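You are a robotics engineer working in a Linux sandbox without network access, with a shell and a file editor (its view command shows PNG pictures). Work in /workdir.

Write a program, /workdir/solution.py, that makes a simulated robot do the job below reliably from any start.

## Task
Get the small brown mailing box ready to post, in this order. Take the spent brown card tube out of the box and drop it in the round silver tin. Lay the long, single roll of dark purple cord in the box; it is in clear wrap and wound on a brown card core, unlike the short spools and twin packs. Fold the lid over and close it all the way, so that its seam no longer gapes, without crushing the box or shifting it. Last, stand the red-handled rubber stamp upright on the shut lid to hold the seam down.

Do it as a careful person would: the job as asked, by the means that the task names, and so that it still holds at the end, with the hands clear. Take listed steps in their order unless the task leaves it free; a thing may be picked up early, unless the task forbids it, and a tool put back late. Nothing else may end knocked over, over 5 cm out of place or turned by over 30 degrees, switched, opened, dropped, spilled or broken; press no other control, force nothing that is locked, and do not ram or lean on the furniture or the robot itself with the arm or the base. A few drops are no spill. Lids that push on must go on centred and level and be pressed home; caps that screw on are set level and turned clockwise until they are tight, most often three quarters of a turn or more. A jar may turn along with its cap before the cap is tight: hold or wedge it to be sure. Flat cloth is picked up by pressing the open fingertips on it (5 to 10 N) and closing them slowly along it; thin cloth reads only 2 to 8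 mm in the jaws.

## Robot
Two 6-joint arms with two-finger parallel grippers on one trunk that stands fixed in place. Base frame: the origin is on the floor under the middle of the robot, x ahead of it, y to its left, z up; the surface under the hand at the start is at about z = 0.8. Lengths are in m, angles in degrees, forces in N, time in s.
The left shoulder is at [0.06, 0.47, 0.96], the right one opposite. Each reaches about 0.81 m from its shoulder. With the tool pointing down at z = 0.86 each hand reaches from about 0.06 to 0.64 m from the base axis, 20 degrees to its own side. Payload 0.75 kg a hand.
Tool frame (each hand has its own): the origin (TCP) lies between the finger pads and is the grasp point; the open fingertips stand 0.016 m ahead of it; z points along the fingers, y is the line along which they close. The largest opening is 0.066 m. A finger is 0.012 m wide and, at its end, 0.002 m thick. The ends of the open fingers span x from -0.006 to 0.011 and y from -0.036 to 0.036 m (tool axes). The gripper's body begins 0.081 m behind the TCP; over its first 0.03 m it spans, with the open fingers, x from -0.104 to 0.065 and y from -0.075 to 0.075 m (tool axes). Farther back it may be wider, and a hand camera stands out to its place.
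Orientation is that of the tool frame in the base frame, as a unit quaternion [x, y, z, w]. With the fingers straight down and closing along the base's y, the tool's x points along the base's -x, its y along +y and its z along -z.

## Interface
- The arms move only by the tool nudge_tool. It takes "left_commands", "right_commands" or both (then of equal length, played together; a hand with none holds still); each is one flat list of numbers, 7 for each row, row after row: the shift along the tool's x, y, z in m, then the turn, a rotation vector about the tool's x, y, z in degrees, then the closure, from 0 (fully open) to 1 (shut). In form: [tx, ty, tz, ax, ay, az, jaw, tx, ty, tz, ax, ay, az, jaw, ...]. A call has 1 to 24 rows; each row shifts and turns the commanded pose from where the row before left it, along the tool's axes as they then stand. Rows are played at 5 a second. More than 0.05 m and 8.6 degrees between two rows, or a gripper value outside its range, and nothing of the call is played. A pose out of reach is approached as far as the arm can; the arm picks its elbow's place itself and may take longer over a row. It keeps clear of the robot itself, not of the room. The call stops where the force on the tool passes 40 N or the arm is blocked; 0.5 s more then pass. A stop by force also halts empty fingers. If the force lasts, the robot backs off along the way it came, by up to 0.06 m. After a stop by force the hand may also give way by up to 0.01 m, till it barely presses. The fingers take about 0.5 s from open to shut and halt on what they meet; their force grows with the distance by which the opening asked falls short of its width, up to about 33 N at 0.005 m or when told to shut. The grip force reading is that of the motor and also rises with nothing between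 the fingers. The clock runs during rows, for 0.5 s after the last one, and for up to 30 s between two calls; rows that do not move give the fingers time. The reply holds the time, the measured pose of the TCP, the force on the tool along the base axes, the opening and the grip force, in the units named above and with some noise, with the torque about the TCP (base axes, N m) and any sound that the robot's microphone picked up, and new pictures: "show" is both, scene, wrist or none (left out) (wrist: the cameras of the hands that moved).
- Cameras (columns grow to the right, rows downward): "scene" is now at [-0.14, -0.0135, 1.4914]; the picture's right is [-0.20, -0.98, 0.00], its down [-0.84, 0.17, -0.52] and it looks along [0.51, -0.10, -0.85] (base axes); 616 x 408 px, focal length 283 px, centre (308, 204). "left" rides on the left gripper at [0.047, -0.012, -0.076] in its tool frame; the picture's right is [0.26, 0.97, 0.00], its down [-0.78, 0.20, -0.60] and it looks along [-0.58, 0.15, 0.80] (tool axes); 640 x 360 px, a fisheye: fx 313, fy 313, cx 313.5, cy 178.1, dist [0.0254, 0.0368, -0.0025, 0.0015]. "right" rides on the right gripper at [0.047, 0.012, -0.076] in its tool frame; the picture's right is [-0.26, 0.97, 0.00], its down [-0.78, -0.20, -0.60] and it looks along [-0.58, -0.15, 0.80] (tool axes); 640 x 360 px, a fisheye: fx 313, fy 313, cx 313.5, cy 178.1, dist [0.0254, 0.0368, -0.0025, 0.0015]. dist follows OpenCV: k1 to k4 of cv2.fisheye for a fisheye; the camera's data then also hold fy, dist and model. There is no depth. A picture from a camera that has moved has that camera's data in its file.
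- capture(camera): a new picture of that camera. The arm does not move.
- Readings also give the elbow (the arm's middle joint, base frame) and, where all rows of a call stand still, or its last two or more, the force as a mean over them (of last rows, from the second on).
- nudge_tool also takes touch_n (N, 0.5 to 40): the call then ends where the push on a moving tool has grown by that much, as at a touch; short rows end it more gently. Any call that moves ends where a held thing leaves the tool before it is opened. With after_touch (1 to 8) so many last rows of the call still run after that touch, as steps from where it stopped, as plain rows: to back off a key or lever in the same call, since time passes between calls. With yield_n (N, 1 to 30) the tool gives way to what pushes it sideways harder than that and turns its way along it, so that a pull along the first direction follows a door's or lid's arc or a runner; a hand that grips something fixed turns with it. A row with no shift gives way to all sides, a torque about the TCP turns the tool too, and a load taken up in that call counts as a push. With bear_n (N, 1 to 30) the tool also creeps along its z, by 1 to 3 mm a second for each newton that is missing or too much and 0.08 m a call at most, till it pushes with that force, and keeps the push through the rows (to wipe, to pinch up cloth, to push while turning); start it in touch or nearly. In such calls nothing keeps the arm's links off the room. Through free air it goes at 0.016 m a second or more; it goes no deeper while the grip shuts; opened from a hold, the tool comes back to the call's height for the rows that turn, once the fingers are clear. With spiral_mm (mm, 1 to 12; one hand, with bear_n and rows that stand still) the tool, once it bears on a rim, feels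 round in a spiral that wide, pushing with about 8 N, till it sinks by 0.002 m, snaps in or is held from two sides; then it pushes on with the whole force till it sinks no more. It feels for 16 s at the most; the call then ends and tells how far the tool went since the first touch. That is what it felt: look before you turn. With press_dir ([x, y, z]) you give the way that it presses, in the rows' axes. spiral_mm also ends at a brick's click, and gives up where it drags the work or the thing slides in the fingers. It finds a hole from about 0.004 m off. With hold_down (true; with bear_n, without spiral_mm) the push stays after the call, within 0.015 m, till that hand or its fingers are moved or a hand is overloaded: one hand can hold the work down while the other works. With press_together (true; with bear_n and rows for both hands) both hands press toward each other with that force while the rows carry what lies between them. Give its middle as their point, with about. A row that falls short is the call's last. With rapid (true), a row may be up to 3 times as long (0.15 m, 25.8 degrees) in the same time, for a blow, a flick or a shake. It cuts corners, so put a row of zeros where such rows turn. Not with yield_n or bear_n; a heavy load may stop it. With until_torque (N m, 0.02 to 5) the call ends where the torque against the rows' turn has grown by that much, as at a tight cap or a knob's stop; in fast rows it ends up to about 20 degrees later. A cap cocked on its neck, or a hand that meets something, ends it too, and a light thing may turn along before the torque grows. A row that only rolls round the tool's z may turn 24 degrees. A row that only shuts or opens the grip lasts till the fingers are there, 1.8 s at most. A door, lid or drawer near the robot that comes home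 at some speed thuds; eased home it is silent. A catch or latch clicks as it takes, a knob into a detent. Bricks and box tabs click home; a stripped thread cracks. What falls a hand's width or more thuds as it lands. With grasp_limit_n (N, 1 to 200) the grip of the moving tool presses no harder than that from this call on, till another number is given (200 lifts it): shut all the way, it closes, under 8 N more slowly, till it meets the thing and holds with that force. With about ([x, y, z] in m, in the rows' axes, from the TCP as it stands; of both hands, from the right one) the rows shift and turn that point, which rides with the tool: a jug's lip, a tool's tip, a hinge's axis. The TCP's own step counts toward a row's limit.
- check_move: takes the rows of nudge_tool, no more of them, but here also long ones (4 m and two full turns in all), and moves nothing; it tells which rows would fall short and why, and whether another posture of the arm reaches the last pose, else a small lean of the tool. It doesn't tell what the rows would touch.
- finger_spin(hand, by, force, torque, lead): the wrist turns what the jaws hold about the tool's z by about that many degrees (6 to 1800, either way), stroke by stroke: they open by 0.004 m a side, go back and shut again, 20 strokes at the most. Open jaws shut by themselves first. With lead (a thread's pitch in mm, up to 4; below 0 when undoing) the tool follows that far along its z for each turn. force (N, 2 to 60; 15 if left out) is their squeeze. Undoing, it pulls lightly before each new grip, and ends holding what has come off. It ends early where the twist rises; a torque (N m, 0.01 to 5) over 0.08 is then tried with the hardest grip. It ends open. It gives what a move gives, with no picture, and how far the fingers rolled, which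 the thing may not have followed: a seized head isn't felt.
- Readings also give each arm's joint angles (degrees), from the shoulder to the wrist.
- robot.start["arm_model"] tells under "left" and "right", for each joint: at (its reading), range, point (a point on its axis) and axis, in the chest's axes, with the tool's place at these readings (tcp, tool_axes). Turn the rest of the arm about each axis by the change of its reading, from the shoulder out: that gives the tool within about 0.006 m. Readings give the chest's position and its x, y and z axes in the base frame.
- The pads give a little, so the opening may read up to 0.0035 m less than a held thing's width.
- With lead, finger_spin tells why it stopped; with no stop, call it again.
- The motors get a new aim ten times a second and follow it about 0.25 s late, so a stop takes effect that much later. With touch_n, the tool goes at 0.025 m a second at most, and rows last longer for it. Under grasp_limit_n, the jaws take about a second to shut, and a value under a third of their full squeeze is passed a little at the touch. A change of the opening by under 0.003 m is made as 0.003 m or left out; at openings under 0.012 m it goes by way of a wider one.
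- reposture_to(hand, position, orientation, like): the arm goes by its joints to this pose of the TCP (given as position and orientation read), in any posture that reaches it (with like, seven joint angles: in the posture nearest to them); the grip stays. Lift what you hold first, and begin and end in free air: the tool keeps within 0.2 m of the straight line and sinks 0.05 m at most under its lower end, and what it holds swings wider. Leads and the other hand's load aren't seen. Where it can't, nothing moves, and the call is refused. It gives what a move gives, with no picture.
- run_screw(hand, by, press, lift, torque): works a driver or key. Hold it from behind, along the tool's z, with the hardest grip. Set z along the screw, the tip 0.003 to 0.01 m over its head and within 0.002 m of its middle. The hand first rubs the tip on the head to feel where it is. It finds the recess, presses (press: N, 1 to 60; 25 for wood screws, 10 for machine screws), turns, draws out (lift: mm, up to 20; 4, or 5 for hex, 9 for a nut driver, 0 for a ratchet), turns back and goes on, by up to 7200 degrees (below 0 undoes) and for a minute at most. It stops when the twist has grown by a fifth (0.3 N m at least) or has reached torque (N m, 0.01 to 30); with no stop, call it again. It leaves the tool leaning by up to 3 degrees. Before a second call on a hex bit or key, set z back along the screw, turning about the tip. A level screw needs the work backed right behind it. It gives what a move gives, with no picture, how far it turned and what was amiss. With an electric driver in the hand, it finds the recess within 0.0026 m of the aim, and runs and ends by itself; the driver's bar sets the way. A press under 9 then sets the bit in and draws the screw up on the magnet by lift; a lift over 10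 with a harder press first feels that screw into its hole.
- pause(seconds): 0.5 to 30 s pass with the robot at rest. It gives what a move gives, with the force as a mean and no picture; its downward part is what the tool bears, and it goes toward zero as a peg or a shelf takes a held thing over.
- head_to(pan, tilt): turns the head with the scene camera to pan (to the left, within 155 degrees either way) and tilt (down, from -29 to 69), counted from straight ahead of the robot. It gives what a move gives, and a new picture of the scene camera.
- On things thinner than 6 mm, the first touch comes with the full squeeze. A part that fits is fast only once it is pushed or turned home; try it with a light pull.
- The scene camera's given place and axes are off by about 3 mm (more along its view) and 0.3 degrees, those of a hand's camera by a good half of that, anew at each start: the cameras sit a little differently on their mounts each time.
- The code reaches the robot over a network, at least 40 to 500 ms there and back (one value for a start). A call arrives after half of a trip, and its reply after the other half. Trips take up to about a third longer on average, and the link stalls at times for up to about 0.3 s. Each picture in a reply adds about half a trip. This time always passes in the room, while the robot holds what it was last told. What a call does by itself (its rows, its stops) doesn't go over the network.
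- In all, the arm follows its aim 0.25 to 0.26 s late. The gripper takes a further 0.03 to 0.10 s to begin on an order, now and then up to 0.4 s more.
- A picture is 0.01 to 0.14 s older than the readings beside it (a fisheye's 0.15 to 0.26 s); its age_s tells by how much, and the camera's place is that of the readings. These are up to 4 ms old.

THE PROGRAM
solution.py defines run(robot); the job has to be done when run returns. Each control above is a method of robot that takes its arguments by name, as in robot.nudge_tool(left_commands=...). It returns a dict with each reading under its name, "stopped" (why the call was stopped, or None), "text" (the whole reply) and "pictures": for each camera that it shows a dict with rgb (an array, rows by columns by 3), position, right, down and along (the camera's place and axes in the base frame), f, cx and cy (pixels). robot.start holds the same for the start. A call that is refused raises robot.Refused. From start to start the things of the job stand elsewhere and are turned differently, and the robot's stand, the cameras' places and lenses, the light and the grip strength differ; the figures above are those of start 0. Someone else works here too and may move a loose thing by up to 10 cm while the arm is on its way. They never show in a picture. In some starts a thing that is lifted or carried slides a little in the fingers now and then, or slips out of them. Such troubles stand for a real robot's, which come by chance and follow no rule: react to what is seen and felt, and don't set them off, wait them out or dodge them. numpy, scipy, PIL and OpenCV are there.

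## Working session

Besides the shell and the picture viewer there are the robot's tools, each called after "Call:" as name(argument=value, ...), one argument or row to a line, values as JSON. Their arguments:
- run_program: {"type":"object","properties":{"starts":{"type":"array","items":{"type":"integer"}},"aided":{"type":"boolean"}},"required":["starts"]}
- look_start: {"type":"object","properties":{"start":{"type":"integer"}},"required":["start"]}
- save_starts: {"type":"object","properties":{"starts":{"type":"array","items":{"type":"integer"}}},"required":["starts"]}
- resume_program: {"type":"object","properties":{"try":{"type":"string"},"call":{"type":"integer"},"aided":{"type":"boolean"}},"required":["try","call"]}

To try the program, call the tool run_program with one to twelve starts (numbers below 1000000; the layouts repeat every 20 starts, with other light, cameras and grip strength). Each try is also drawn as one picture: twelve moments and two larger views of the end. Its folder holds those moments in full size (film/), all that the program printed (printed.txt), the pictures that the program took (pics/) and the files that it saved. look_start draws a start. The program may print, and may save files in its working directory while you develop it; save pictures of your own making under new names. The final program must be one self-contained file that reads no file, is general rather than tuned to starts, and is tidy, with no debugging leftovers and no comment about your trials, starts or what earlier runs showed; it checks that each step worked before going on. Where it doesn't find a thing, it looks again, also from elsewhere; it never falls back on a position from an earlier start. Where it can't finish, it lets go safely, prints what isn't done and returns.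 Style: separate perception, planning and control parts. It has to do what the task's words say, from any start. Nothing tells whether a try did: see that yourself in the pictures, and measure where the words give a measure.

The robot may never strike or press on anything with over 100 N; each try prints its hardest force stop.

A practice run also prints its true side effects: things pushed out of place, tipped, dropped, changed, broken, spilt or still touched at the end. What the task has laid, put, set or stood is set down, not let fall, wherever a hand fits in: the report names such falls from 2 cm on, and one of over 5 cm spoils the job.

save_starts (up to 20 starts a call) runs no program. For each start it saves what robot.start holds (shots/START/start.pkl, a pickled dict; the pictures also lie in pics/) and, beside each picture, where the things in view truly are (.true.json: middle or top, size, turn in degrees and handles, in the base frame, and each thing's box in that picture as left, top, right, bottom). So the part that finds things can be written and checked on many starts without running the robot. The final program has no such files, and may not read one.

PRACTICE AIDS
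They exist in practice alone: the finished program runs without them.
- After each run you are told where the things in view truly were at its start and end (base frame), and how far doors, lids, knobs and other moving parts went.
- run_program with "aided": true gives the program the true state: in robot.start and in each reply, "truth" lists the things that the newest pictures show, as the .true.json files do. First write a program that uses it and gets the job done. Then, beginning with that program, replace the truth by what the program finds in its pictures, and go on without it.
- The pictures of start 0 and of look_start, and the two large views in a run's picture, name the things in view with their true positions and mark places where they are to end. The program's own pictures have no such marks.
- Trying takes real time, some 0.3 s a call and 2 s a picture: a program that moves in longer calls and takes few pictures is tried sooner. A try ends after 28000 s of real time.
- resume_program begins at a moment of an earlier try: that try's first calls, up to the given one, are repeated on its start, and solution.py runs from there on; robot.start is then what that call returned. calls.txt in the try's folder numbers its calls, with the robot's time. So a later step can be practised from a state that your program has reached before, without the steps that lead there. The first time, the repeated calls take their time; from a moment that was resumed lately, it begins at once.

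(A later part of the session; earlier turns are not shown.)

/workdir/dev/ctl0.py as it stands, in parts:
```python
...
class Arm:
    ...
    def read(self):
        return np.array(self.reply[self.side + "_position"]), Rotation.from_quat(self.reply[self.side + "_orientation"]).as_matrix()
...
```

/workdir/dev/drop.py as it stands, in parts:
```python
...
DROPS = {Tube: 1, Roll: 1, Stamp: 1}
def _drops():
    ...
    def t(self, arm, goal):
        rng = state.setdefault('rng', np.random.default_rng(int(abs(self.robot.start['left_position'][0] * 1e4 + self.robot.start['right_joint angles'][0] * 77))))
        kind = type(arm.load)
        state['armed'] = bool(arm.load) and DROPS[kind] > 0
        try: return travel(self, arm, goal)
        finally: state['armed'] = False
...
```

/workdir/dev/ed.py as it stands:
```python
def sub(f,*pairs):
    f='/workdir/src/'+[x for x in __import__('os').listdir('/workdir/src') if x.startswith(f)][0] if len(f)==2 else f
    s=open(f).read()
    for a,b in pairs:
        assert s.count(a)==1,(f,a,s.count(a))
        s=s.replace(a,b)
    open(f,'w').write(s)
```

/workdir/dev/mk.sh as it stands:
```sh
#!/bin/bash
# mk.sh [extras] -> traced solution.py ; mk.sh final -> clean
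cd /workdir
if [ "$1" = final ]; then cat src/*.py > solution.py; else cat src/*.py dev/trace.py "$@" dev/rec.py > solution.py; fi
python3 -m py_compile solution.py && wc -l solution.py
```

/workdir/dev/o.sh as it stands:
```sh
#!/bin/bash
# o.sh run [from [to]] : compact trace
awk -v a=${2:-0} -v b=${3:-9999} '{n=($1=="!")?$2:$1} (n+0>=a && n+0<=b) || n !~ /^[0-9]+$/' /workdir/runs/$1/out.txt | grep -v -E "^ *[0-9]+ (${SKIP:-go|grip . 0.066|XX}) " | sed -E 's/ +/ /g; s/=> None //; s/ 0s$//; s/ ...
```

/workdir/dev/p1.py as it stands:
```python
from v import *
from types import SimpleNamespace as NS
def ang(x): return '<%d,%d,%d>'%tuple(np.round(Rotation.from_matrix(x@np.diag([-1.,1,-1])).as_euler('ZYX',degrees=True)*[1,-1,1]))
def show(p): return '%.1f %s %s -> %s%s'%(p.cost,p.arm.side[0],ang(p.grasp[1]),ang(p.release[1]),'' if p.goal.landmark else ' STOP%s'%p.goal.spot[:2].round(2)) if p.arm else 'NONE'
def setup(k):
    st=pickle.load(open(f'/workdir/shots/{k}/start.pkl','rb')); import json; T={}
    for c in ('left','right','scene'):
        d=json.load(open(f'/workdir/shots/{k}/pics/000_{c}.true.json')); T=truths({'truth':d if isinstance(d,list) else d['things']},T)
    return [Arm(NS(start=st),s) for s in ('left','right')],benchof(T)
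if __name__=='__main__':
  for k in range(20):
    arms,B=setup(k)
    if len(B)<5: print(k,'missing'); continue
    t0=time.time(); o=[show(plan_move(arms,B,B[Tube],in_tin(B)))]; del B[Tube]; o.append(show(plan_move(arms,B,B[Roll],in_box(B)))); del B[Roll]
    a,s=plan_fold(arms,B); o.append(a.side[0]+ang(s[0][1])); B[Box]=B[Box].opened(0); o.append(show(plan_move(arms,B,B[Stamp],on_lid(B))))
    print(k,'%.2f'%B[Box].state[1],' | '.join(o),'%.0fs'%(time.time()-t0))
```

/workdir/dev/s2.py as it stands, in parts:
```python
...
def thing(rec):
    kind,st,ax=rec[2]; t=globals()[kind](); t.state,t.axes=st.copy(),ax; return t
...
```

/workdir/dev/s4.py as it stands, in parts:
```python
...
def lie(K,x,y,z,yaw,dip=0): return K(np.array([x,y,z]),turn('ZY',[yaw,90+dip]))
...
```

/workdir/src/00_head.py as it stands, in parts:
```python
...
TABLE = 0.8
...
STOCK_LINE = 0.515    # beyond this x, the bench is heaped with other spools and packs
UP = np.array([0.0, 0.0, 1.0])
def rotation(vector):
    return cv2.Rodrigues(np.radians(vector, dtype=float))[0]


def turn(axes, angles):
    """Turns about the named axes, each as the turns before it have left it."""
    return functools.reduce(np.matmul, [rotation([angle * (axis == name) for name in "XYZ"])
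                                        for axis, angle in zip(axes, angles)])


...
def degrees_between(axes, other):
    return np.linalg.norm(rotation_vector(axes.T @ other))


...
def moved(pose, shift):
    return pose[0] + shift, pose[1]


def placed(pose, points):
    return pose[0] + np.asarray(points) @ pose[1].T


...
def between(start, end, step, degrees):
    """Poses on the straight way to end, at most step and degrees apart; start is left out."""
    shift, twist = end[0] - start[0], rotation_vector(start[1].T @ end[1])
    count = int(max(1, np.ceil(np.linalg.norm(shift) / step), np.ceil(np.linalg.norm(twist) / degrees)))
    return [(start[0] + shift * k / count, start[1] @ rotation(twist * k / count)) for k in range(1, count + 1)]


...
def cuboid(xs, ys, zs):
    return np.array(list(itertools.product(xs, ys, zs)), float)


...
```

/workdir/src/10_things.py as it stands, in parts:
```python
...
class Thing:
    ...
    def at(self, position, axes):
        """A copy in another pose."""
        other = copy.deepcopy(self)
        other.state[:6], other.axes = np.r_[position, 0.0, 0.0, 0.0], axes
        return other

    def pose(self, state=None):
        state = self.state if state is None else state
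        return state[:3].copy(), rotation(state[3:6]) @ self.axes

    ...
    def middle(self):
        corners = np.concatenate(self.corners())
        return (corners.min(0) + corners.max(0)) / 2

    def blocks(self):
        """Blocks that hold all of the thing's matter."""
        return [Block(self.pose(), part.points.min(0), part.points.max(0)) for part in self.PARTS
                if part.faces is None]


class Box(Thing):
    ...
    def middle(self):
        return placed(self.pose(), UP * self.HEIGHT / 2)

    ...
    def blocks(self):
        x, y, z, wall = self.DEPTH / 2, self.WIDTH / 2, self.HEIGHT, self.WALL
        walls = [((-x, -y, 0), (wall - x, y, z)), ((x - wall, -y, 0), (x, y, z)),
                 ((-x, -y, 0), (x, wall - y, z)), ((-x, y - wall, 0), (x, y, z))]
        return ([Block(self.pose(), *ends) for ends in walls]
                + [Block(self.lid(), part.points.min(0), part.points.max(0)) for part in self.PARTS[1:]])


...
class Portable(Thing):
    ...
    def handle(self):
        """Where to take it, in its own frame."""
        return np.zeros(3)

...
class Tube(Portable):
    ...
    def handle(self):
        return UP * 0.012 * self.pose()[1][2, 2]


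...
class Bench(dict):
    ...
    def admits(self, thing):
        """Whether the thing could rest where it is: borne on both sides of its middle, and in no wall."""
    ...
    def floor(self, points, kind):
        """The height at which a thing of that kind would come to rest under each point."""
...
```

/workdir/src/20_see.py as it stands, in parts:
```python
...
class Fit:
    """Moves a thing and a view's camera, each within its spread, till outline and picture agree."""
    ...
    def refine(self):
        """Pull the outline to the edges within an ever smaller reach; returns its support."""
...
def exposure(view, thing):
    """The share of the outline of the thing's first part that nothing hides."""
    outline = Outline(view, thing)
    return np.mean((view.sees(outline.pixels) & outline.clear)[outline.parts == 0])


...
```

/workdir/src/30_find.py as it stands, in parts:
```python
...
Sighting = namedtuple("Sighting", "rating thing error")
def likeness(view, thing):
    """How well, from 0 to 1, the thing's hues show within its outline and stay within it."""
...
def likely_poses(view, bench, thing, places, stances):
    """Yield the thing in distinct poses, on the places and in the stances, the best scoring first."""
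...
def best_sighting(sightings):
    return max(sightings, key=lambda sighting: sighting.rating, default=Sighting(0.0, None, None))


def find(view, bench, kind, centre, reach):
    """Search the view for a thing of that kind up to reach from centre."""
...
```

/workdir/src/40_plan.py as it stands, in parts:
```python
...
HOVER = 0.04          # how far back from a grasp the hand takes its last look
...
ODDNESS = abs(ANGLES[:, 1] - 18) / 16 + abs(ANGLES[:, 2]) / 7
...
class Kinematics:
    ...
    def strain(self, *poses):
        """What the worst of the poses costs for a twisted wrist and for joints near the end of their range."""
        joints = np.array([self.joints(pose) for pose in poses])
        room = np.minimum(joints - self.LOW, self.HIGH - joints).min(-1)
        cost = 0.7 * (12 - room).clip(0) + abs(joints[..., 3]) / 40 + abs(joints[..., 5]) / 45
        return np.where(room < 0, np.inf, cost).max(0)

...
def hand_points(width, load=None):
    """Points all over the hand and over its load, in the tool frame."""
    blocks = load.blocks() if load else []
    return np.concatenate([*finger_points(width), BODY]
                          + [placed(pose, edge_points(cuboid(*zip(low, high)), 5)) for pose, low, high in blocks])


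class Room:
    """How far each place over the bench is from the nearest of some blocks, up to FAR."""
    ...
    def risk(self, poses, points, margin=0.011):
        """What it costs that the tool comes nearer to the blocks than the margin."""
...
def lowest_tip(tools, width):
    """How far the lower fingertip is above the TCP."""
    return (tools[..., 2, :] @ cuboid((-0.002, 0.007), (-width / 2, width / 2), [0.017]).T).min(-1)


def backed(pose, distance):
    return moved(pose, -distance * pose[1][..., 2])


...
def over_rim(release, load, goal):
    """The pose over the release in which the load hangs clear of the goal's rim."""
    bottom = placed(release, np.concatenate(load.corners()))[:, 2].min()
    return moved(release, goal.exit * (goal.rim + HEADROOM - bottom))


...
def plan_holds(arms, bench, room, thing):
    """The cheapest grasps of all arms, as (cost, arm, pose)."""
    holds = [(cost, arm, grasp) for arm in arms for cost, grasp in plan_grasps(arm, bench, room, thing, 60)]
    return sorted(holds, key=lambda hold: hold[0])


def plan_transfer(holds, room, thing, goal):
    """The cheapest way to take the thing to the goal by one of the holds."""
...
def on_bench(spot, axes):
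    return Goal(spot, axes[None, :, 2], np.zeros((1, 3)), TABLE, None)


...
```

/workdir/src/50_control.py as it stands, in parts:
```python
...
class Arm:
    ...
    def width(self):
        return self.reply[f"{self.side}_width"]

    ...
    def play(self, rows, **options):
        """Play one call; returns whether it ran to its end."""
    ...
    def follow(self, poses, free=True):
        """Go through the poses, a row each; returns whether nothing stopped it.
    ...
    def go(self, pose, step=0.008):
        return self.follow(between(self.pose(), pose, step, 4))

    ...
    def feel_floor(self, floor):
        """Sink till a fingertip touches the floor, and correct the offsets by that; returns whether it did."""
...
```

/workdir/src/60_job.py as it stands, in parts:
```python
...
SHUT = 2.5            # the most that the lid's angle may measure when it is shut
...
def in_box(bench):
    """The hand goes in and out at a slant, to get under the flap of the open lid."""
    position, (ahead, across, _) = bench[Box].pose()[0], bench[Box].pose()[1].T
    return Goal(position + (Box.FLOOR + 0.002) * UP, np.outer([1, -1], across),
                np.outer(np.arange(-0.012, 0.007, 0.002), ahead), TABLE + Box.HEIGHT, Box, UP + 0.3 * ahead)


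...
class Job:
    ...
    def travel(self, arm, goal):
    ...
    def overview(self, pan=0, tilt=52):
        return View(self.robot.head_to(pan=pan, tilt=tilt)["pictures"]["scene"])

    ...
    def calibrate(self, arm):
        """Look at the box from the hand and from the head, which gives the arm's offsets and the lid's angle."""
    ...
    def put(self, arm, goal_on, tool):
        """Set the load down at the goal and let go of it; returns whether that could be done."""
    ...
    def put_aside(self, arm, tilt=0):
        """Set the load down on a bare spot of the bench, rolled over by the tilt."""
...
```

View /workdir/dev/m.png

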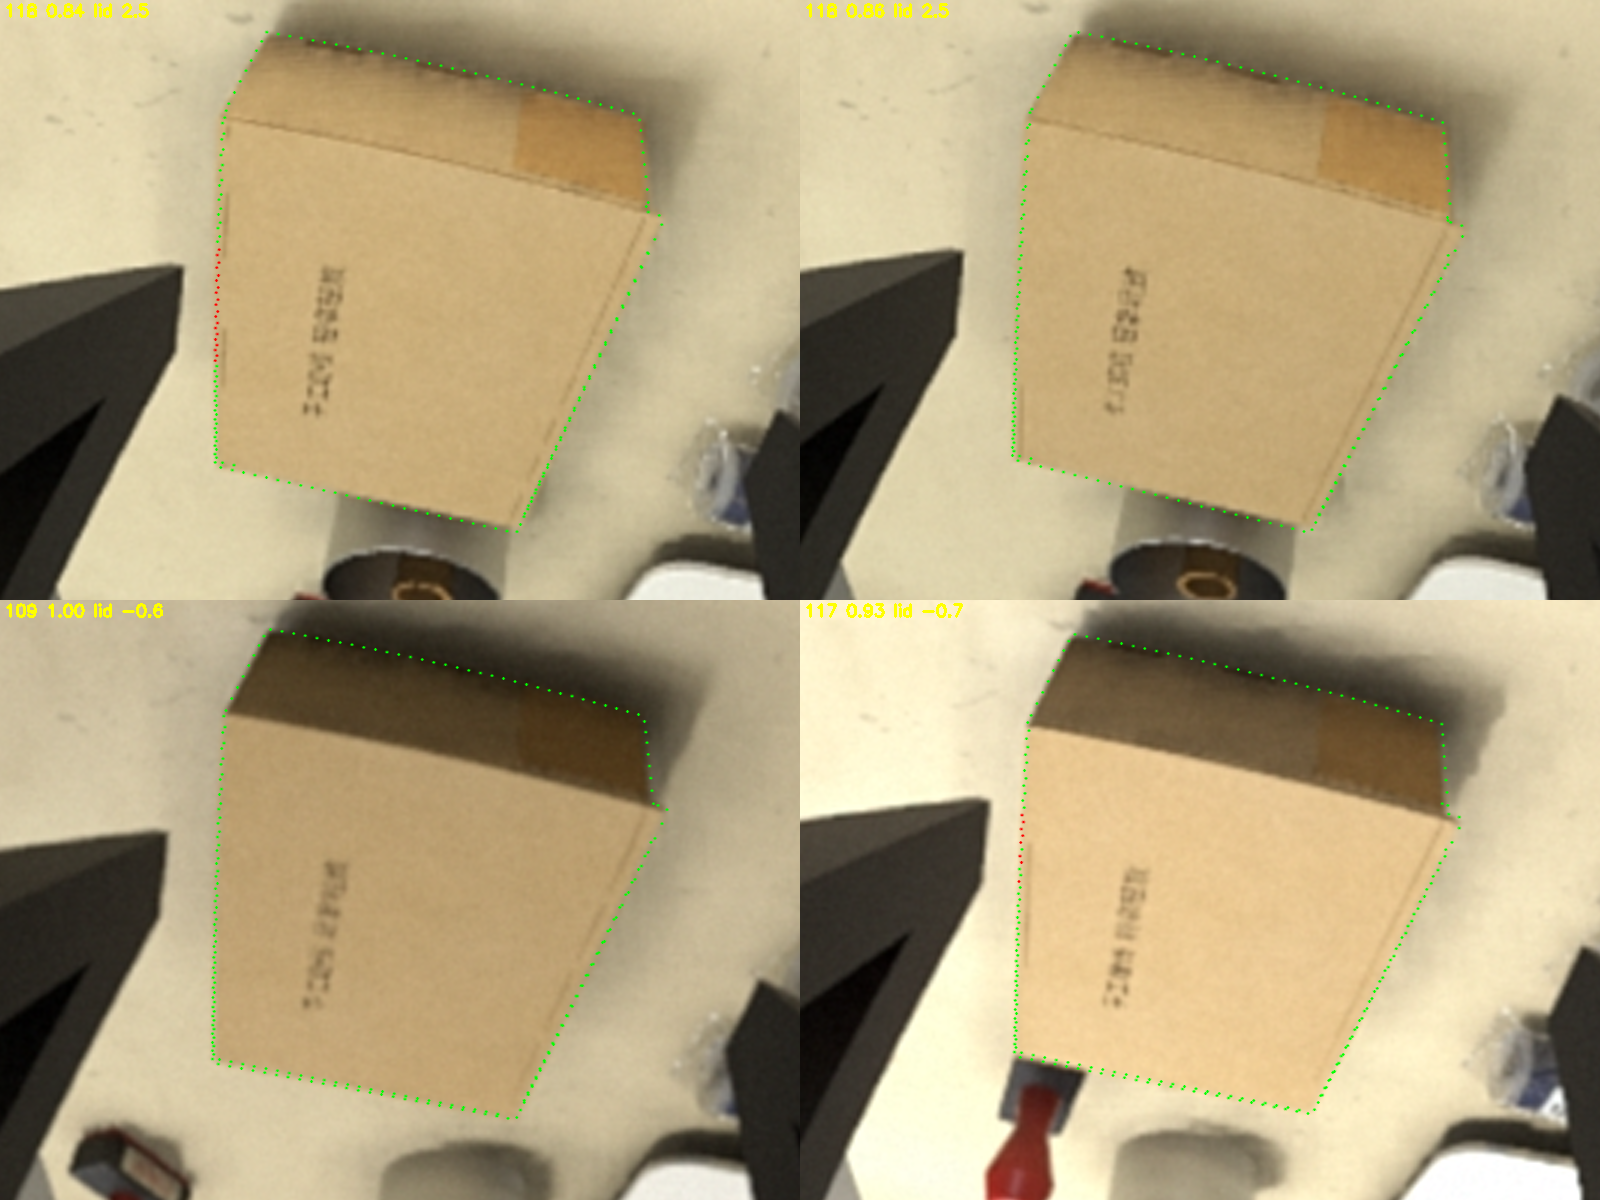

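```bash
cd /workdir && for r in 104 110; do echo == $r; SKIP='go|grip|travel|settle|rise|bear_down|feel_floor|lower|find_in_hand' bash dev/o.sh 019_start$r 1 400 | sed -E 's/ e\[[^]]*\]//' | cut -c1-110 | awk 'NR>4' | grep -v "has_moved.*False"; done; cat dev/hist.py
```

```text
== 104
 7 find => S(.74 Box[.3929 .0014] yaw .5 lid 111.8)
 7 align => S(.94 Box[.3929 .0012] yaw .4 lid 110.7) d[4 2 1] 1s
 9 align => S(.88 Box[.393 .0007] yaw .7 lid 110.7) d[-1 1 1]
 9 find => S(.87 Tube[.3928 .0013 .8251] z[-0 0 1]) d[-0 -0 -0] 4s
 9 plan_move => T(6.5 R ([.393 .001 .837] <120,26,0>) -> ([.455 -.243 .85] <30,10,0>) Tin) 4s
 12 align => S(.90 Tube[.3927 .0007 .8251] z[-0 0 1]) d[-2 1 -1]
 16 pick R Tube ([.393 .001 .837] <120,26,0>) 0 => True
 18 align => S(.62 Tin[.4518 -.2444 .8] z[0 0 1]) d[1 -1 1]
 23 put R <30,10,0> => True 2s
 26 align => S(.83 Tin[.4516 -.2445 .8] z[0 0 1]) d[2 -2 2]
 26 find => S(.88 Tube[.4464 -.2452 .825] z[-.01 0 1]) d[-0 -0 -0] 4s
 31 find => S(.83 Box[.3927 .0014] yaw .6 lid 111.2)
 31 align => S(.95 Box[.3932 .0009] yaw .4 lid 110.4) d[2 4 3] 1s
 33 find => S(.70 Roll[.4349 .1727 .8148] z[1 .02 -0]) d[0 -0 0] 4s
 33 plan_move => T(11.7 L ([.433 .173 .821] <1,18,0>) -> ([.392 .003 .828] <-87,18,-8>) Box) 1s
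 35 align => S(.18 Roll[.4352 .1728 .8148] z[1 .02 -0]) d[-5 -2 -2]
 35 pick L Roll ([.433 .173 .821] <1,18,0>) 0 => False
 37 find => S(.83 Roll[.3916 .253 .8149] z[-.3 .96 -0]) d[-0 0 0] 4s
 37 plan_move => T(11.9 L ([.391 .255 .821] <-73,18,0>) -> ([.392 .003 .828] <-87,18,-8>) Box) 1s
 39 align => S(.91 Roll[.3918 .2529 .8149] z[-.29 .96 -0]) d[-0 -1 2]
 45 pick L Roll ([.391 .255 .821] <-73,18,0>) 1 => True
 47 align => S(.00 Box[.393 .0012] yaw .6 lid 110.4) d[-1 1 -4]
 48 find => S(.76 Box[.3821 .0023] yaw .5 lid 106.5)
 48 has_moved Box => True
 50 align => S(.04 Box[.3824 .0025] yaw .2 lid 110.4) d[-8 -3 -4]
 51 find => S(.85 Box[.3927 .0013] yaw .8 lid 111.1) 1s
 51 has_moved Box => True 1s
 53 align => S(.00 Box[.3927 .0015] yaw 1.0 lid 110.4) d[-1 -3 -3]
 54 find => S(.85 Box[.3931 .0012] yaw .7 lid 111.4)
 60 put L <-87,18,-8> => True 3s
 63 align => S(.90 Box[.3928 .0016] yaw .1 lid 110.5) d[-1 -1 2]
 63 find => S(.94 Roll[.3892 -.0001 .819] z[-.01 1 0]) d[-0 -0 -0] 7s
 74 find => S(.69 Box[.3953 .0122] yaw .6 lid .5) 1s
 74 has_moved Box => True 1s
 77 find => S(.71 Box[.3952 0] yaw .2 lid .7) 1s
 77 has_moved Box => True 1s
 80 find => S(.66 Box[.3951 .0122] yaw .6 lid .9) 1s
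 80 has_moved Box => True 1s
 83 find => S(.67 Box[.3951 .012] yaw .6 lid 1.0)
 83 align => S(.87 Box[.395 .0119] yaw .3 lid .3) d[-2 12 -3] 1s
 85 find => S(.90 Stamp[.3804 -.3323 .8005] z[0 -0 1]) d[-0 -0 -0] 6s
 85 plan_move => T(.6 R ([.381 -.332 .864] <30,18,0>) -> ([.412 .012 .905] <60,18,0>) Box)
 87 align => S(.92 Stamp[.3797 -.3325 .8005] z[0 -0 1]) d[2 1 -2]
 91 pick R Stamp ([.381 -.332 .864] <30,18,0>) 0 => True
 94 align => S(.45 Box[.395 .0122] yaw .6 lid .4) d[3 -1 2]
 95 find => S(.84 Box[.3949 .0008] yaw .4 lid .6) 1s
 95 has_moved Box => True 1s
 97 align => S(.68 Box[.3949 .0011] yaw .9 lid -2.3) d[3 -8 0]
 102 put R <60,18,0> => True 5s
 105 align => S(.99 Box[.395 .0014] yaw .3 lid -.3) d[2 -8 0]
 105 find => S(.99 Stamp[.4128 .0027 .8438] z[-0 .01 1]) d[0 0 0] 6s
The box is ready to post.
== 110
 6 find => S(.90 Box[.3994 .0988] yaw -.2 lid 110.9) 1s
 6 align => S(.89 Box[.3994 .099] yaw -.4 lid 111.3) d[7 1 1] 1s
 8 align => S(.97 Box[.3991 .0986] yaw -.8 lid 111.2) d[1 0 -1]
 8 find => S(.88 Tube[.3993 .099 .8251] z[-0 -0 1]) d[-0 -0 -0] 5s
 8 plan_move => T(11.7 R ([.401 .092 .845] <90,42,8>) -> ([.454 -.182 .86] <45,10,0>) Tin) 4s
 12 align => S(.37 Tube[.3992 .0995 .8251] z[-0 -0 1]) d[6 -10 -8]
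 12 pick R Tube ([.401 .092 .845] <90,42,8>) 0 => False
 15 align => S(1.00 Box[.3992 .0988] yaw -.8 lid 111.3) d[1 0 -1]
 15 find => S(.84 Tube[.3713 .1219 .825] z[-0 0 1]) d[-0 0 0] 4s
 15 plan_move => T(9.4 L ([.371 .122 .837] <-180,34,0>) -> ([.28 -.038 .833] <-30,34,0>) None) 12s
 21 find => S(.96 Box[.3997 .0993] yaw .4 lid 110.8)
 21 align => S(.98 Box[.3996 .0989] yaw .5 lid 110.5) d[9 1 3] 1s
 23 align => S(.85 Tube[.3711 .1222 .825] z[-0 0 1]) d[0 -1 -0]
 28 pick L Tube ([.371 .122 .837] <-180,34,0>) 1 => True 2s
 37 put L <-30,34,0> => True 2s
 40 find => S(.90 Tube[.2786 -.039 .821] z[0 .01 1]) d[0 0 -0] 4s
 40 plan_move => T(4.9 R ([.279 -.039 .833] <30,18,0>) -> ([.454 -.184 .85] <30,2,0>) Tin) 8s
 45 align => S(1.00 Tube[.2777 -.0397 .821] z[0 .01 1]) d[6 -2 -1]
 49 pick R Tube ([.279 -.039 .833] <30,18,0>) 0 => True 1s
 51 align => S(.60 Tin[.4507 -.1851 .8] z[0 0 1]) d[3 -2 -1]
 56 put R <30,2,0> => True 2s
 59 align => S(.66 Tin[.4506 -.1853 .8] z[0 0 1]) d[2 -2 0]
 59 find => S(.85 Tube[.4456 -.1874 .825] z[-.01 -0 1]) d[-0 -0 0] 4s
 62 find => S(.71 Roll[.4418 .2701 .8148] z[1 .03 -0]) d[0 -0 0] 4s
 62 plan_move => T(9.0 L ([.442 .27 .821] <2,2,0>) -> ([.396 .099 .827] <-89,2,-8>) Box) 1s
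 64 align => S(.89 Roll[.4419 .2701 .8148] z[1 .03 -0]) d[-1 -1 2]
 70 pick L Roll ([.442 .27 .821] <2,2,0>) 0 => True
 72 align => S(.01 Box[.3996 .0994] yaw .2 lid 110.5) d[-2 -9 1]
 73 find => S(.83 Box[.3991 .1047] yaw 2.5 lid 110.4) 1s
 73 has_moved Box => True 1s
 75 align => S(.01 Box[.399 .1053] yaw 2.4 lid 110.5) d[-2 -14 1]
 76 find => S(.84 Box[.3993 .1047] yaw 2.4 lid 110.7) 1s
 80 put L <-89,2,-8> => True 2s
 83 align => S(.75 Box[.3993 .104] yaw 2.6 lid 115.0) d[-0 1 6]
 83 find => S(.92 Roll[.3887 .1006 .819] z[-.04 1 0]) d[0 -0 -0] 6s
 93 find => S(.91 Box[.4022 .1008] yaw .4 lid .6)
 93 has_moved Box => True
 96 find => S(.93 Box[.4022 .1007] yaw .4 lid .6)
 96 align => S(.88 Box[.4021 .101] yaw .8 lid .2) d[2 -3 -7] 1s
 98 find => S(.89 Stamp[.3904 -.0709 .7998] z[.01 -0 1]) d[0 -0 0] 7s
 98 plan_move => T(.6 L ([.391 -.071 .863] <-60,26,0>) -> ([.419 .101 .905] <-45,26,0>) Box)
 101 align => S(.98 Stamp[.3906 -.0711 .7998] z[.01 -0 1]) d[-1 -1 0]
 108 pick L Stamp ([.391 -.071 .863] <-60,26,0>) 0 => True
 110 align => S(.65 Box[.402 .101] yaw .7 lid -1.6) d[-0 -1 -2]
 116 put L <-45,26,0> => True 2s
 119 align => S(.96 Box[.402 .1009] yaw .6 lid -1.2) d[1 0 -2]
 119 find => S(.95 Stamp[.421 .099 .8436] z[.01 -.01 1]) d[0 -0 0] 6s
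The box is ready to post.
from v import *
N={'kraft mailing box':'box','spent card core':'tube','scrap tin':'tin','rubber stamp':'stamp','wrapped purple cone':'roll'}
def hist(r,only=None):
    log=getlog(r); last={}; out=[]
    for i,s in enumerate(log):
        for t in s.get('truth',[]):
            if t['name'] in N and 'centre' in t: n=N[t['name']]; v=np.r_[np.array(t['centre'])*1e3,t['yaw'],t['tilt']]
            elif t['name']=='mailing box lid': n='lid'; v=np.array([t['now']])
            else: continue
            if only and n not in only: continue
            if n not in last or (abs(v-last[n][1])[:3]).max()>1.5: out.append('%s%s %s %s'%('%d-'%last[n][0] if n in last else '',i,n,v.round().astype(int))) if n in last else 0; last[n]=[i,v]
            else: last[n][0]=i
    print(r,re.sub(r' +',' ',' | '.join(out)))
import re
def slides(r):
    log=getlog(r); out=[]
    for h in ('left','right'):
        last=None
        for i,s in enumerate(log):
            c=s['call'][1]; jaw=c[h+'_commands'][-1] if h+'_commands' in c else None
            if jaw is not None and jaw<1: last=None
            if jaw!=1: continue
            p=reading(s,h)
            for t in s.get('truth',[]):
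                if t['name'] in N and 'centre' in t and N[t['name']] in('tube','roll','stamp'):
                    q=(t['centre']-p[0])@p[1]*1e3; a=turn('ZY',[t['yaw']+90,t['tilt']])[:,2]@p[1]
                    if np.linalg.norm(q)<45 or (last and last[0]==t['name']):
                        if last and last[0]==t['name'] and np.linalg.norm(q-last[1])>3 and np.linalg.norm(last[1])<45: out.append('%d %s %s>%s'%(i,N[t['name']],last[1].round().astype(int),q.round().astype(int)))
                        last=(t['name'],q)
    print(r,'slides:',re.sub(r' +',' ',' | '.join(out)))
if __name__=='__main__':
    for r in sys.argv[2:]:
        if sys.argv[1]=='slides': slides(r)
        else: hist(r,None if sys.argv[1]=='all' else sys.argv[1].split(','))
```

```bash
cd /workdir && for r in runs/019* runs/017* runs/014*; do echo $r $(grep -B2 -E "grip (left|right) 0 12" $r/out.txt | grep -v '^--' | sed -E 's/^ *[0-9]+ (go|feel_floor|grip|settle).*( <[-0-9,]+>)?.*at \[ *([0-9.-]+) +([0-9.-]+) +0([0-9.]+) *\] w0?([0-9.]+).*/\1:\5:\6/; s/feel_floor/ff/; s/:.066//' | head -9) $(grep -E "pick .* Roll" $r/out.txt | grep -oE "<[-0-9,]+>" | head -3); done
```

```text
runs/019_start100 ff:.817 go:.8226 grip:.8258:.036 ff:.8171 go:.8214 grip:.8258:.036 ff:.8173 go:.8222 grip:.8233:.046 <0,18,0> <2,-14,0> <-4,-14,0>
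runs/019_start101 ff:.8188 go:.821 grip:.8247:.038 ff:.8185:.065 go:.8214 grip:.8256:.038 ff:.8186:.065 go:.8205 grip:.8207:.044 <1,18,0> <2,18,0> <2,18,0>
runs/019_start102 ff:.8185 go:.8186 grip:.8199:.045 <0,18,0>
runs/019_start104 ff:.8187 go:.8212 grip:.8217:.044 <1,18,0> <-73,18,0>
runs/019_start106 ff:.8186 go:.8211 grip:.8211:.043 <1,18,0> <178,10,16>
runs/019_start109 ff:.8175 go:.8217 grip:.8274:.036 ff:.8173 go:.8243 grip:.8284:.035 ff:.8173 go:.8196 grip:.8239:.038 <1,2,0> <4,2,0> <3,2,0>
runs/019_start110 ff:.8174 go:.8186 grip:.8202:.045 <2,2,0>
runs/019_start115 ff:.8181 go:.8224 grip:.8245:.044 <0,10,0> <-67,10,0>
runs/019_start117 ff:.8182 go:.8185 grip:.8194:.045 <1,10,0>
runs/019_start118 ff:.8173 go:.821 grip:.8223:.046 <1,2,0>
runs/017_start22 ff:.8185 go:.8216 grip:.822:.046 <-2,18,0>
runs/017_start23 ff:.8187 go:.8192 grip:.8197:.043 <0,18,0>
runs/017_start25 ff:.8177 go:.8211 grip:.8223:.044 <0,-6,0>
runs/017_start30 ff:.8173 go:.8206 grip:.8223:.044 ff:.8173:.065 go:.8222 grip:.8251:.038 <-1,2,0>
runs/017_start35 ff:.8181:.065 go:.8211 grip:.8214:.045 <1,10,0>
runs/017_start37 ff:.8181:.065 go:.8196 grip:.8198:.044 <1,10,0>
runs/014_start0 ff:.8185:.065 go:.8187 grip:.8188:.044 <2,18,0> <2,18,0>
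runs/014_start22 ff:.8182 go:.8177 grip:.8178:.043 <0,10,0>
runs/014_start23 ff:.8183 go:.8182 grip:.8181:.043 <1,10,0>
runs/014_start25 ff:.8173 go:.8174 grip:.8195:.044 <0,2,0>
runs/014_start30 ff:.8173 go:.8185 grip:.8193:.044 <0,2,0>
runs/014_start35 ff:.8173:.065 go:.8203 grip:.8212:.044 <0,2,0> <-172,-6,0>
```

```bash
cd /workdir/dev && python3 - <<'EOF'
from ed import sub
sub('10',("""    FLAT = 0.0            # under this opening it is held the wrong way up
""",""),
("""    SHALLOWS = (0, 0.006, 0.011)      # how far short of its handle the fingers may take it
""","""    GRIPS = cuboid([0], [0], (0, 0.006, 0.011))     # how far along, beside and short of its handle they may close
"""),
("""    FLAT = 0.035          # the wrap has a stiff fin, which holds the lid open if it stands up
    SHALLOWS = (0.006,)
""","""    GRIPS = cuboid((0, -0.018, 0.018, -0.03, 0.03), (0, -0.007, 0.007, -0.013, 0.013), [0.005])
"""),
("""    SQUEEZE, WIDTH, WIDTHS, SLACK, LEAN = 20.0, 0.026, (0.008, 0.033), 0.032, 15
""","""    SQUEEZE, WIDTH, WIDTHS, SLACK, LEAN = 20.0, 0.026, (0.008, 0.033), 0.032, 15
    GRIPS = cuboid([0], (0, -0.011, 0.011), (0, 0.006, 0.011))
"""))
sub('30',("""    error, sightings = view.error, []
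    for spots, stances, perched in ((places, kind.STANCES, 0), (by_walls, kind.PERCHES, 1)):
        view.error = error
        for trial in list(itertools.islice(likely_poses(view, bench, thing, spots, stances), 7)):
            view.error, trial.spread = error, np.array(kind.SPREAD)
            trial.spread[2:5] += perched * np.array([0.002, 4, 4])
            rating = Fit(view, trial).refine() * likeness(view, trial) * bench.admits(trial)
            rating *= min(1, 0.2 + 1.3 * exposure(view, trial))
            x, y, z = trial.middle()
            surprise = (0.3 * np.hypot(x - centre[0], y - centre[1]) + 4 * max(0, x - STOCK_LINE)
                        + 0.05 * abs(trial.axes[2, 2] - thing.axes[2, 2]) + perched * 3 * (z - TABLE - 0.01))
            sightings.append(Sighting(rating - surprise, trial, view.error))
    return best_sighting(sightings)
""","""    trials = [(trial, perched) for perched, options in enumerate(((places, kind.STANCES), (by_walls, kind.PERCHES)))
              for trial in itertools.islice(likely_poses(view, bench, thing, *options), 7)]
    if kind in bench and not issubclass(kind, Portable):
        trials.append((thing.at(*thing.pose()), False))
    error, sightings = view.error, []
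    for trial, perched in trials:
        view.error, trial.spread = error, np.array(kind.SPREAD)
        trial.spread[2:5] += perched * np.array([0.002, 4, 4])
        rating = Fit(view, trial).refine() * likeness(view, trial) * bench.admits(trial)
        rating *= min(1, 0.2 + 1.3 * exposure(view, trial))
        x, y, z = trial.middle()
        surprise = (0.3 * np.hypot(x - centre[0], y - centre[1]) + 4 * max(0, x - STOCK_LINE)
                    + 0.05 * abs(trial.axes[2, 2] - thing.axes[2, 2]) + perched * 3 * (z - TABLE - 0.01))
        sightings.append(Sighting(rating - surprise, trial, view.error))
    return best_sighting(sightings)
"""))
sub('40',("""    tools, oddness = (np.repeat(values[square], len(thing.SHALLOWS), 0) for values in (tools, ODDNESS))
    shallows = np.resize(thing.SHALLOWS, len(tools))
    poses = handle - shallows[:, None] * tools[:, :, 2], tools
    costs = oddness + 250 * shallows + arm.kinematics.strain(poses, backed(poses, HOVER), moved(poses, 0.05 * UP))
""","""    tools, oddness = (np.repeat(values[square], len(thing.GRIPS), 0) for values in (tools, ODDNESS))
    along, beside, short = np.resize(thing.GRIPS, (len(tools), 3)).T[..., None]
    poses = handle + along * axis + beside * tools[:, :, 1] - short * tools[:, :, 2], tools
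    costs = (oddness + (250 * abs(along) + 550 * abs(beside) + 250 * short).ravel()
             + arm.kinematics.strain(poses, backed(poses, HOVER), moved(poses, 0.05 * UP)))
"""))
sub('50',("""    def grip(self, width, force=15.0):
""","""    def drag(self, shift, force):
        \"\"\"Move by the shift while pressing down with the force.\"\"\"
        axes = self.pose()[1]
        self.play([[*shift @ axes / 10, 0, 0, 0]] * 10, bear_n=force, press_dir=(-UP @ axes).tolist())

    def grip(self, width, force=15.0):
"""))
sub('60',("""        return arm.go(moved(grasp, 0.008 * UP)) and arm.feel_floor(TABLE) and arm.go(grasp)
""","""        return arm.go(moved(grasp, 0.008 * UP)) and arm.feel_floor(TABLE)
"""),
("""where that is low over the bench, they feel for it first.""","""where that is low over the bench, they go down to touch it."""),
("TABLE + 0.014:","TABLE + 0.012:"),
("""                if arm.width() < kind.FLAT and rounds_left > 4:
                    self.put_aside(arm, 45)
                elif not self.put(""","""                if not self.put("""),
("""    def put_aside(self, arm, tilt=0):
        \"\"\"Set the load down on a bare spot of the bench, rolled over by the tilt.\"\"\"
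""","""    def put_aside(self, arm):
        \"\"\"Set the load down on a bare spot of the bench.\"\"\"
"""),
("""        axes = axes * np.sign(axes[:, 2] @ thing.axes[:, 2]) if abs(axes[2, 2]) < 0.1 and tilt else axes
""",""),
("""            tool = min((rotation(angle * thing.axes[:, 2]) @ arm.pose()[1] for angle in (tilt, -tilt)),
                       key=lambda tool: arm.kinematics.strain((spot, tool)))
            if self.put(arm, lambda bench: on_bench(spot, axes), tool):
""","""            if self.put(arm, lambda bench: on_bench(spot, axes), arm.pose()[1]):
"""),
("""            self.travel(arm, over_rim(release, arm.load, goal))
""","""            if kind is Roll:
                self.turn_load(arm, room, release[1])
            self.travel(arm, over_rim(release, arm.load, goal))
"""),
("""    def lower(self, arm, release, goal):
""","""    def turn_load(self, arm, room, tool):
        \"\"\"Turn a long load on the spot if there is room, so that it passes over the box's wall end on.\"\"\"
        turned = arm.pose()[0], tool
        if (degrees_between(arm.pose()[1], tool) > 30 and arm.kinematics.strain(turned) < 12
                and not room.risk([turned], hand_points(arm.width(), arm.load), 0.015)):
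            self.travel(arm, turned)

    def lower(self, arm, release, goal):
"""),
("""            self.calibrate(arm)
            if self.bench[Box].angle < SHUT:
                return
""","""            self.calibrate(arm)
            from_head = find(self.overview(), self.bench, Box, self.bench[Box].middle(), 0.01).thing
            if (self.bench[Box].angle + from_head.angle) / 2 < SHUT:
                return
"""),("SHUT = 2.5 ","SHUT = 2.2 "))
EOF
cat s4.py
```

```text
from p1 import *
def lie(K,x,y,z,yaw,dip=0): return K(np.array([x,y,z]),turn('ZY',[yaw,90+dip]))
arms,B0=setup(0)
cases=[('tube far wall',lie(Tube,.39+.049-.0115,-.01,.8155,90)),('tube 46',lie(Tube,.419,-.037,.8155,95)),('tube hinge',lie(Tube,.39-.049+.0115,.01,.8155,90)),('tube left',lie(Tube,.39,.067-.0115,.8155,0)),
('tube corner',lie(Tube,.39-.049+.021,-.067+.0115,.8155,0)),('tube tin',lie(Tube,.417,-.224,.8115,35)),('tube lean',lie(Tube,.364,-.018,.825,0,33)),('tube under lid',lie(Tube,.338-.0115,0,.8115,90)),
('roll left',lie(Roll,.42,.07+.015,.8152,0)),('roll right',lie(Roll,.40,-.07-.015,.8152,0)),('roll in far',lie(Roll,.39+.049-.016,0,.8192,90)),('roll in hinge',lie(Roll,.39-.049+.016,0,.8192,90)),('roll out far',lie(Roll,.442+.016,0,.8152,90)),
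('stamp 44',lie(Stamp,.508+.033,-.101+.02,.8145,-147)),('stamp 44b',lie(Stamp,.508-.033,-.101-.02,.8145,33))]
for n,t in cases:
    B=copy.deepcopy(B0); K=type(t); B[K]=t
    if K is not Tube: del B[Tube]
    if K is Stamp: B[Box]=B[Box].opened(0); del B[Roll]
    t0=time.time(); p=plan_move(arms,B,t,{Tube:in_tin,Roll:in_box,Stamp:on_lid}[K](B)); t1=time.time(); a,q,sh=plan_nudge(arms,B,t)
    print(n,B.admits(t),show(p),'%.0fs'%(t1-t0),'| nudge',a and (a.side[0],ang(q[1]),((placed(q,TIP)-t.balls().mean(0))*1e3).round().tolist()),(sh*1e3).round(),'%.0fs'%(time.time()-t1))
```

```bash
cd /workdir/dev && python3 - <<'EOF'
from ed import sub
sub('60',("""            start = arm.pose()
            arm.follow(between(start, moved(start, shift + UP * max(0, pose[0][2] - start[0][2])), 0.004, 4), free=False)
""","""            start = arm.pose()
            above = start[0][2] - pose[0][2]
            if above > 0.004:       # the tip has come down on the thing, not behind it
                arm.drag(shift, 4)
            else:
                arm.follow(between(start, moved(start, shift - min(above, 0) * UP), 0.004, 4), free=False)
"""))
EOF
cat >> s4.py <<'EOF'
EOF
python3 - <<'EOF'
import re
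s=open('/workdir/dev/s4.py').read()
s=s.replace("('stamp 44',","('roll 106',lie(Roll,.432,.090,.8152,-12)),('roll in 20',lie(Roll,.41,0,.8192,90)),('roll in 26',lie(Roll,.416,0.01,.8192,90)),('roll in -20',lie(Roll,.37,0,.8192,90)),('roll in -26',lie(Roll,.364,0,.8192,90)),('roll in diag',lie(Roll,.39,0.01,.8192,50)),('roll lean',lie(Roll,.39,0.05,.84,90,-30)),('roll lean out',lie(Roll,.39,0.09,.84,90,30)),\n('stamp 44',")
open('/workdir/dev/s4.py','w').write(s)
EOF
python3 s4.py; ls /workdir/dev/skip* 2>/dev/null
```

```text
tube far wall True NONE 2s | nudge ('l', '<-180,-22,0>', [10.0, -0.0, 5.0]) [-24.   0.   0.] 0s
tube 46 True NONE 2s | nudge ('r', '<-180,-22,0>', [18.0, -11.0, 5.0]) [-28.  16.   0.] 0s
tube hinge True NONE 1s | nudge ('l', '<-105,26,-24>', [-10.0, 0.0, 5.0]) [24.  0.  0.] 0s
tube left True NONE 1s | nudge ('r', '<105,34,0>', [0.0, 9.0, 5.0]) [ -0. -22.   0.] 0s
tube corner True NONE 1s | nudge ('l', '<15,-30,-24>', [-6.0, -10.0, 5.0]) [13. 23.  0.] 0s
tube tin True NONE 1s | nudge ('r', '<-75,42,0>', [22.0, -13.0, 5.0]) [-28.  16.   0.] 0s
tube lean True 19.9 r <0,-22,16> -> <30,-22,0> 7s | nudge ('r', '<135,34,8>', [-21.0, 0.0, 10.0]) [32.  0.  0.] 0s
tube under lid True NONE 1s | nudge ('l', '<-15,58,16>', [9.0, -0.0, 5.0]) [-22.   0.   0.] 0s
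roll left True 27.3 l <-180,2,0> -> <-110,2,0> STOP[0.42 0.15] 2s | nudge ('l', '<-105,42,0>', [3.0, -13.0, 5.0]) [-8. 29.  0.] 0s
roll right True NONE 1s | nudge ('r', '<105,42,0>', [3.0, 13.0, 5.0]) [ -8. -29.   0.] 0s
roll in far True NONE 1s | nudge ('r', '<30,10,8>', [14.0, -0.0, 5.0]) [-32.   0.   0.] 0s
roll in hinge True NONE 1s | nudge ('r', '<120,34,16>', [-14.0, -0.0, 5.0]) [32.  0.  0.] 0s
roll out far True NONE 1s | nudge ('r', '<105,58,8>', [-14.0, 0.0, 5.0]) [32.  0.  0.] 0s
roll 106 True 25.9 l <168,2,0> -> <-122,2,0> STOP[0.42 0.15] 3s | nudge ('l', '<-90,34,0>', [5.0, -18.0, 5.0]) [-8. 31.  0.] 0s
roll in 20 True NONE 1s | nudge ('l', '<-105,18,16>', [24.0, -0.0, 5.0]) [-32.   0.   0.] 0s
roll in 26 True NONE 1s | nudge ('l', '<-45,10,0>', [21.0, 6.0, 5.0]) [-31.  -8.   0.] 0s
roll in -20 True NONE 1s | nudge ('r', '<120,34,16>', [-24.0, -0.0, 5.0]) [32.  0.  0.] 0s
roll in -26 True NONE 1s | nudge ('r', '<120,34,16>', [-21.0, -0.0, 5.0]) [32.  0.  0.] 0s
roll in diag True 12.0 l <50,-14,0> -> <0,-14,0> STOP[0.32 0.23] 4s | nudge ('r', '<105,34,0>', [13.0, 50.0, 5.0]) [ -8. -31.   0.] 0s
roll lean False 14.3 l <90,2,8> -> <0,-28,0> STOP[0.38 0.25] 4s | nudge ('l', '<-15,-6,0>', [14.0, 52.0, 24.0]) [ -8. -31.   0.] 0s
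roll lean out False 12.1 l <-90,10,0> -> <93,-20,8> 2s | nudge ('l', '<15,2,-8>', [14.0, -52.0, 24.0]) [-8. 31.  0.] 0s
stamp 44 True 10.7 r <33,26,0> -> <165,-64,0> 0s | nudge ('r', '<45,26,0>', [51.0, 0.0, 5.0]) [-32.   0.   0.] 0s
stamp 44b True 6.7 r <33,26,0> -> <103,26,0> STOP[ 0.34 -0.25] 2s | nudge ('r', '<45,34,0>', [49.0, 28.0, 5.0]) [-28. -16.   0.] 0s
```

```bash
cd /workdir/dev && python3 - <<'EOF'
from ed import sub
sub('10',("""    OPENING = 0.066       # of the fingers as they come to it
""","""    OPENINGS = (0.0, 0.0)   # of the fingers as they come to it: in the open, and by a wall
"""),
("    OPENING, SQUEEZE, WIDTH, WIDTHS = 0.038, 6.0, 0.023, (0.012, 0.03)","    OPENINGS, SQUEEZE, WIDTH, WIDTHS = (0.048, 0.038), 6.0, 0.023, (0.012, 0.03)"),
("    SQUEEZE, WIDTH, WIDTHS, SLACK = 12.0, 0.043, (0.02, 0.052), 0.007","    OPENINGS, SQUEEZE, WIDTH, WIDTHS, SLACK = (0.066, 0.054), 12.0, 0.043, (0.02, 0.052), 0.007"),
("    SQUEEZE, WIDTH, WIDTHS, SLACK, LEAN = 20.0, 0.026, (0.008, 0.033), 0.032, 15","    OPENINGS, SQUEEZE, WIDTH, WIDTHS, SLACK, LEAN = (0.066, 0.05), 20.0, 0.026, (0.008, 0.033), 0.032, 15"),
("""    def wall_gaps(self, points):
""","""    def opening(self, thing):
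        \"\"\"How wide the fingers are to be open as they come to the thing.\"\"\"
        return thing.OPENINGS[int(self.wall_gaps(placed(thing.pose(), thing.handle())) < 0.055)]

    def wall_gaps(self, points):
"""))
sub('40',("""    costs[poses[0][:, 2] + lowest_tip(tools, thing.OPENING) < bench.floor(handle, type(thing)) + 0.001] = np.inf
    points = hand_points(thing.OPENING)
    between_tips = cuboid((-0.002, 0.007), np.arange(-0.5, 0.5, 0.04) * thing.OPENING, [0.017])
""","""    opening = bench.opening(thing)
    costs[poses[0][:, 2] + lowest_tip(tools, opening) < bench.floor(handle, type(thing)) + 0.001] = np.inf
    points, between_tips = hand_points(opening), cuboid((-0.002, 0.007), np.arange(-0.5, 0.5, 0.04) * opening, [0.017])
"""))
sub('60',("""        arm.grip(thing.OPENING)
        if not""","""        arm.grip(self.bench.opening(thing))
        if not"""),("""            arm.grip(thing.OPENING)
        arm.go""","""            arm.grip(self.bench.opening(thing))
        arm.go"""))
EOF
cat > s5.py <<'EOF'
from p1 import *
def lie(K,x,y,z,yaw,dip=0): return K(np.array([x,y,z]),turn('ZY',[yaw,90+dip]))
for k in (0,5):
  arms,B0=setup(k); yb=B0[Box].state[1]
  for yaw in (90,75):
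    for dx in (-.028,-.02,-.01,0,.01,.02,.028):
        B=copy.deepcopy(B0); del B[Tube]; t=B[Roll]=lie(Roll,.39+dx,yb,.8192,yaw)
        if not B.admits(t): continue
        room=Room(B.blocks(Roll)); h=plan_holds(arms,B,room,t); p=plan_transfer(h,room,t,in_box(B))
        print(k,yaw,dx,len(h),h and ('%.1f'%h[0][0],h[0][1].side,ang(h[0][2][1]),((h[0][2][0]-t.middle())*1e3).round().tolist()),show(p))
EOF
python3 s5.py
```

```text
0 90 -0.028 0 [] NONE
0 90 -0.02 0 [] NONE
0 90 -0.01 0 [] NONE
0 90 0 28 ('19.7', 'left', '<-90,10,0>', [7.0, 1.0, 5.0]) 31.0 r <90,10,0> -> <89,10,8>
0 90 0.01 26 ('23.0', 'right', '<-90,-30,-8>', [-6.0, -3.0, 5.0]) 34.4 r <-90,-30,-8> -> <-99,-29,-18>
0 90 0.02 14 ('23.0', 'left', '<-90,10,0>', [-13.0, 1.0, 5.0]) 34.3 r <90,10,0> -> <89,10,8>
0 90 0.028 0 [] NONE
0 75 -0.028 0 [] NONE
0 75 -0.02 6 ('26.0', 'left', '<75,-38,0>', [15.0, 30.0, 4.0]) 37.8 l <75,-30,0> -> <94,-30,8>
0 75 -0.01 22 ('19.2', 'left', '<75,-38,0>', [9.0, 32.0, 4.0]) 32.9 l <75,-30,0> -> <98,-29,16>
0 75 0 32 ('14.7', 'left', '<75,-38,0>', [1.0, 3.0, 4.0]) 27.1 l <75,-30,8> -> <99,-29,18>
0 75 0.01 32 ('18.1', 'left', '<75,-14,0>', [0.0, 1.0, 5.0]) 28.8 l <75,-22,8> -> <96,-21,16>
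0 75 0.02 6 ('24.9', 'left', '<75,-14,0>', [-12.0, 5.0, 5.0]) 35.8 l <75,-14,0> -> <92,-14,8>
0 75 0.028 0 [] NONE
5 90 -0.028 0 [] NONE
5 90 -0.02 0 [] NONE
5 90 -0.01 0 [] NONE
5 90 0 38 ('20.0', 'left', '<-90,10,0>', [7.0, 1.0, 5.0]) 25.7 l <-90,10,0> -> <-87,10,-16>
5 90 0.01 31 ('21.0', 'left', '<-90,2,-8>', [-12.0, 0.0, 7.0]) 26.9 l <-90,2,-8> -> <-89,2,-16>
5 90 0.02 18 ('23.3', 'left', '<-90,10,0>', [-13.0, 1.0, 5.0]) 29.0 l <-90,10,0> -> <-87,10,-16>
5 90 0.028 0 [] NONE
5 75 -0.028 0 [] NONE
5 75 -0.02 6 ('25.8', 'left', '<75,-38,0>', [15.0, 30.0, 4.0]) 37.3 l <75,-30,0> -> <94,-30,8>
5 75 -0.01 23 ('18.9', 'left', '<75,-38,0>', [9.0, 32.0, 4.0]) 32.4 l <75,-30,0> -> <98,-29,16>
5 75 0 35 ('14.5', 'left', '<75,-38,0>', [1.0, 3.0, 4.0]) 26.6 l <75,-30,8> -> <99,-29,18>
5 75 0.01 41 ('17.9', 'left', '<75,-14,0>', [0.0, 1.0, 5.0]) 23.9 l <75,-6,0> -> <-91,-6,-8>
5 75 0.02 16 ('24.7', 'left', '<75,-14,0>', [-12.0, 5.0, 5.0]) 31.9 l <75,-14,0> -> <-92,-14,-8>
5 75 0.028 2 ('29.0', 'left', '<75,-6,0>', [-17.0, -14.0, 5.0]) 34.8 l <75,-6,0> -> <-91,-6,-8>
```

```bash
cd /workdir && python3 - <<'EOF'
s=open('dev/drop.py').read()
s=s.replace("state['armed'] = bool(arm.load) and DROPS[kind] > 0","state['armed'] = bool(arm.load) and DROPS[kind] > 0 and not (np.linalg.norm(goal[0] - arm.pose()[0]) < 0.01 and rng.random() < 0.8)")
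open('dev/drop.py','w').write(s)
EOF
bash dev/mk.sh dev/drop.py; cat dev/drops.py
```

```text
1735 solution.py
from v import *
import re
from hist import N
for r in sys.argv[1:]:
    log=getlog(r); out=open(f'/workdir/runs/{r}/out.txt').read()
    for m in re.finditer(r'(?:^ *(\d+) DROP (\w+).*?(\[.*\]))|(?:^! (\d+) .*held thing)',out,re.M):
        i=int(m[1] or m[4]); j=min(i+4,len(log)-1); T={}
        for s in log[:j+1]:
            for t in s.get('truth',[]):
                if t['name'] in N and 'centre' in t: T[N[t['name']]]=t
        k={'card':'tube','roll':'roll','stamp':'stamp',None:'roll'}[m[2]]; t=T[k]; b=T['box']
        print(r,i,'REAL' if m[4] else '',k,'rel box',((np.array(t['centre'])-[*b['centre'][:2],.8])*1e3).round().astype(int),'yaw',t['yaw'],'tilt',t['tilt'],'| box',b['centre'][:2],b['yaw'],'| rel tin',((np.array(t['centre'])-T['tin']['centre'])[:2]*1e3).round().astype(int) if k!='roll' else '')
```

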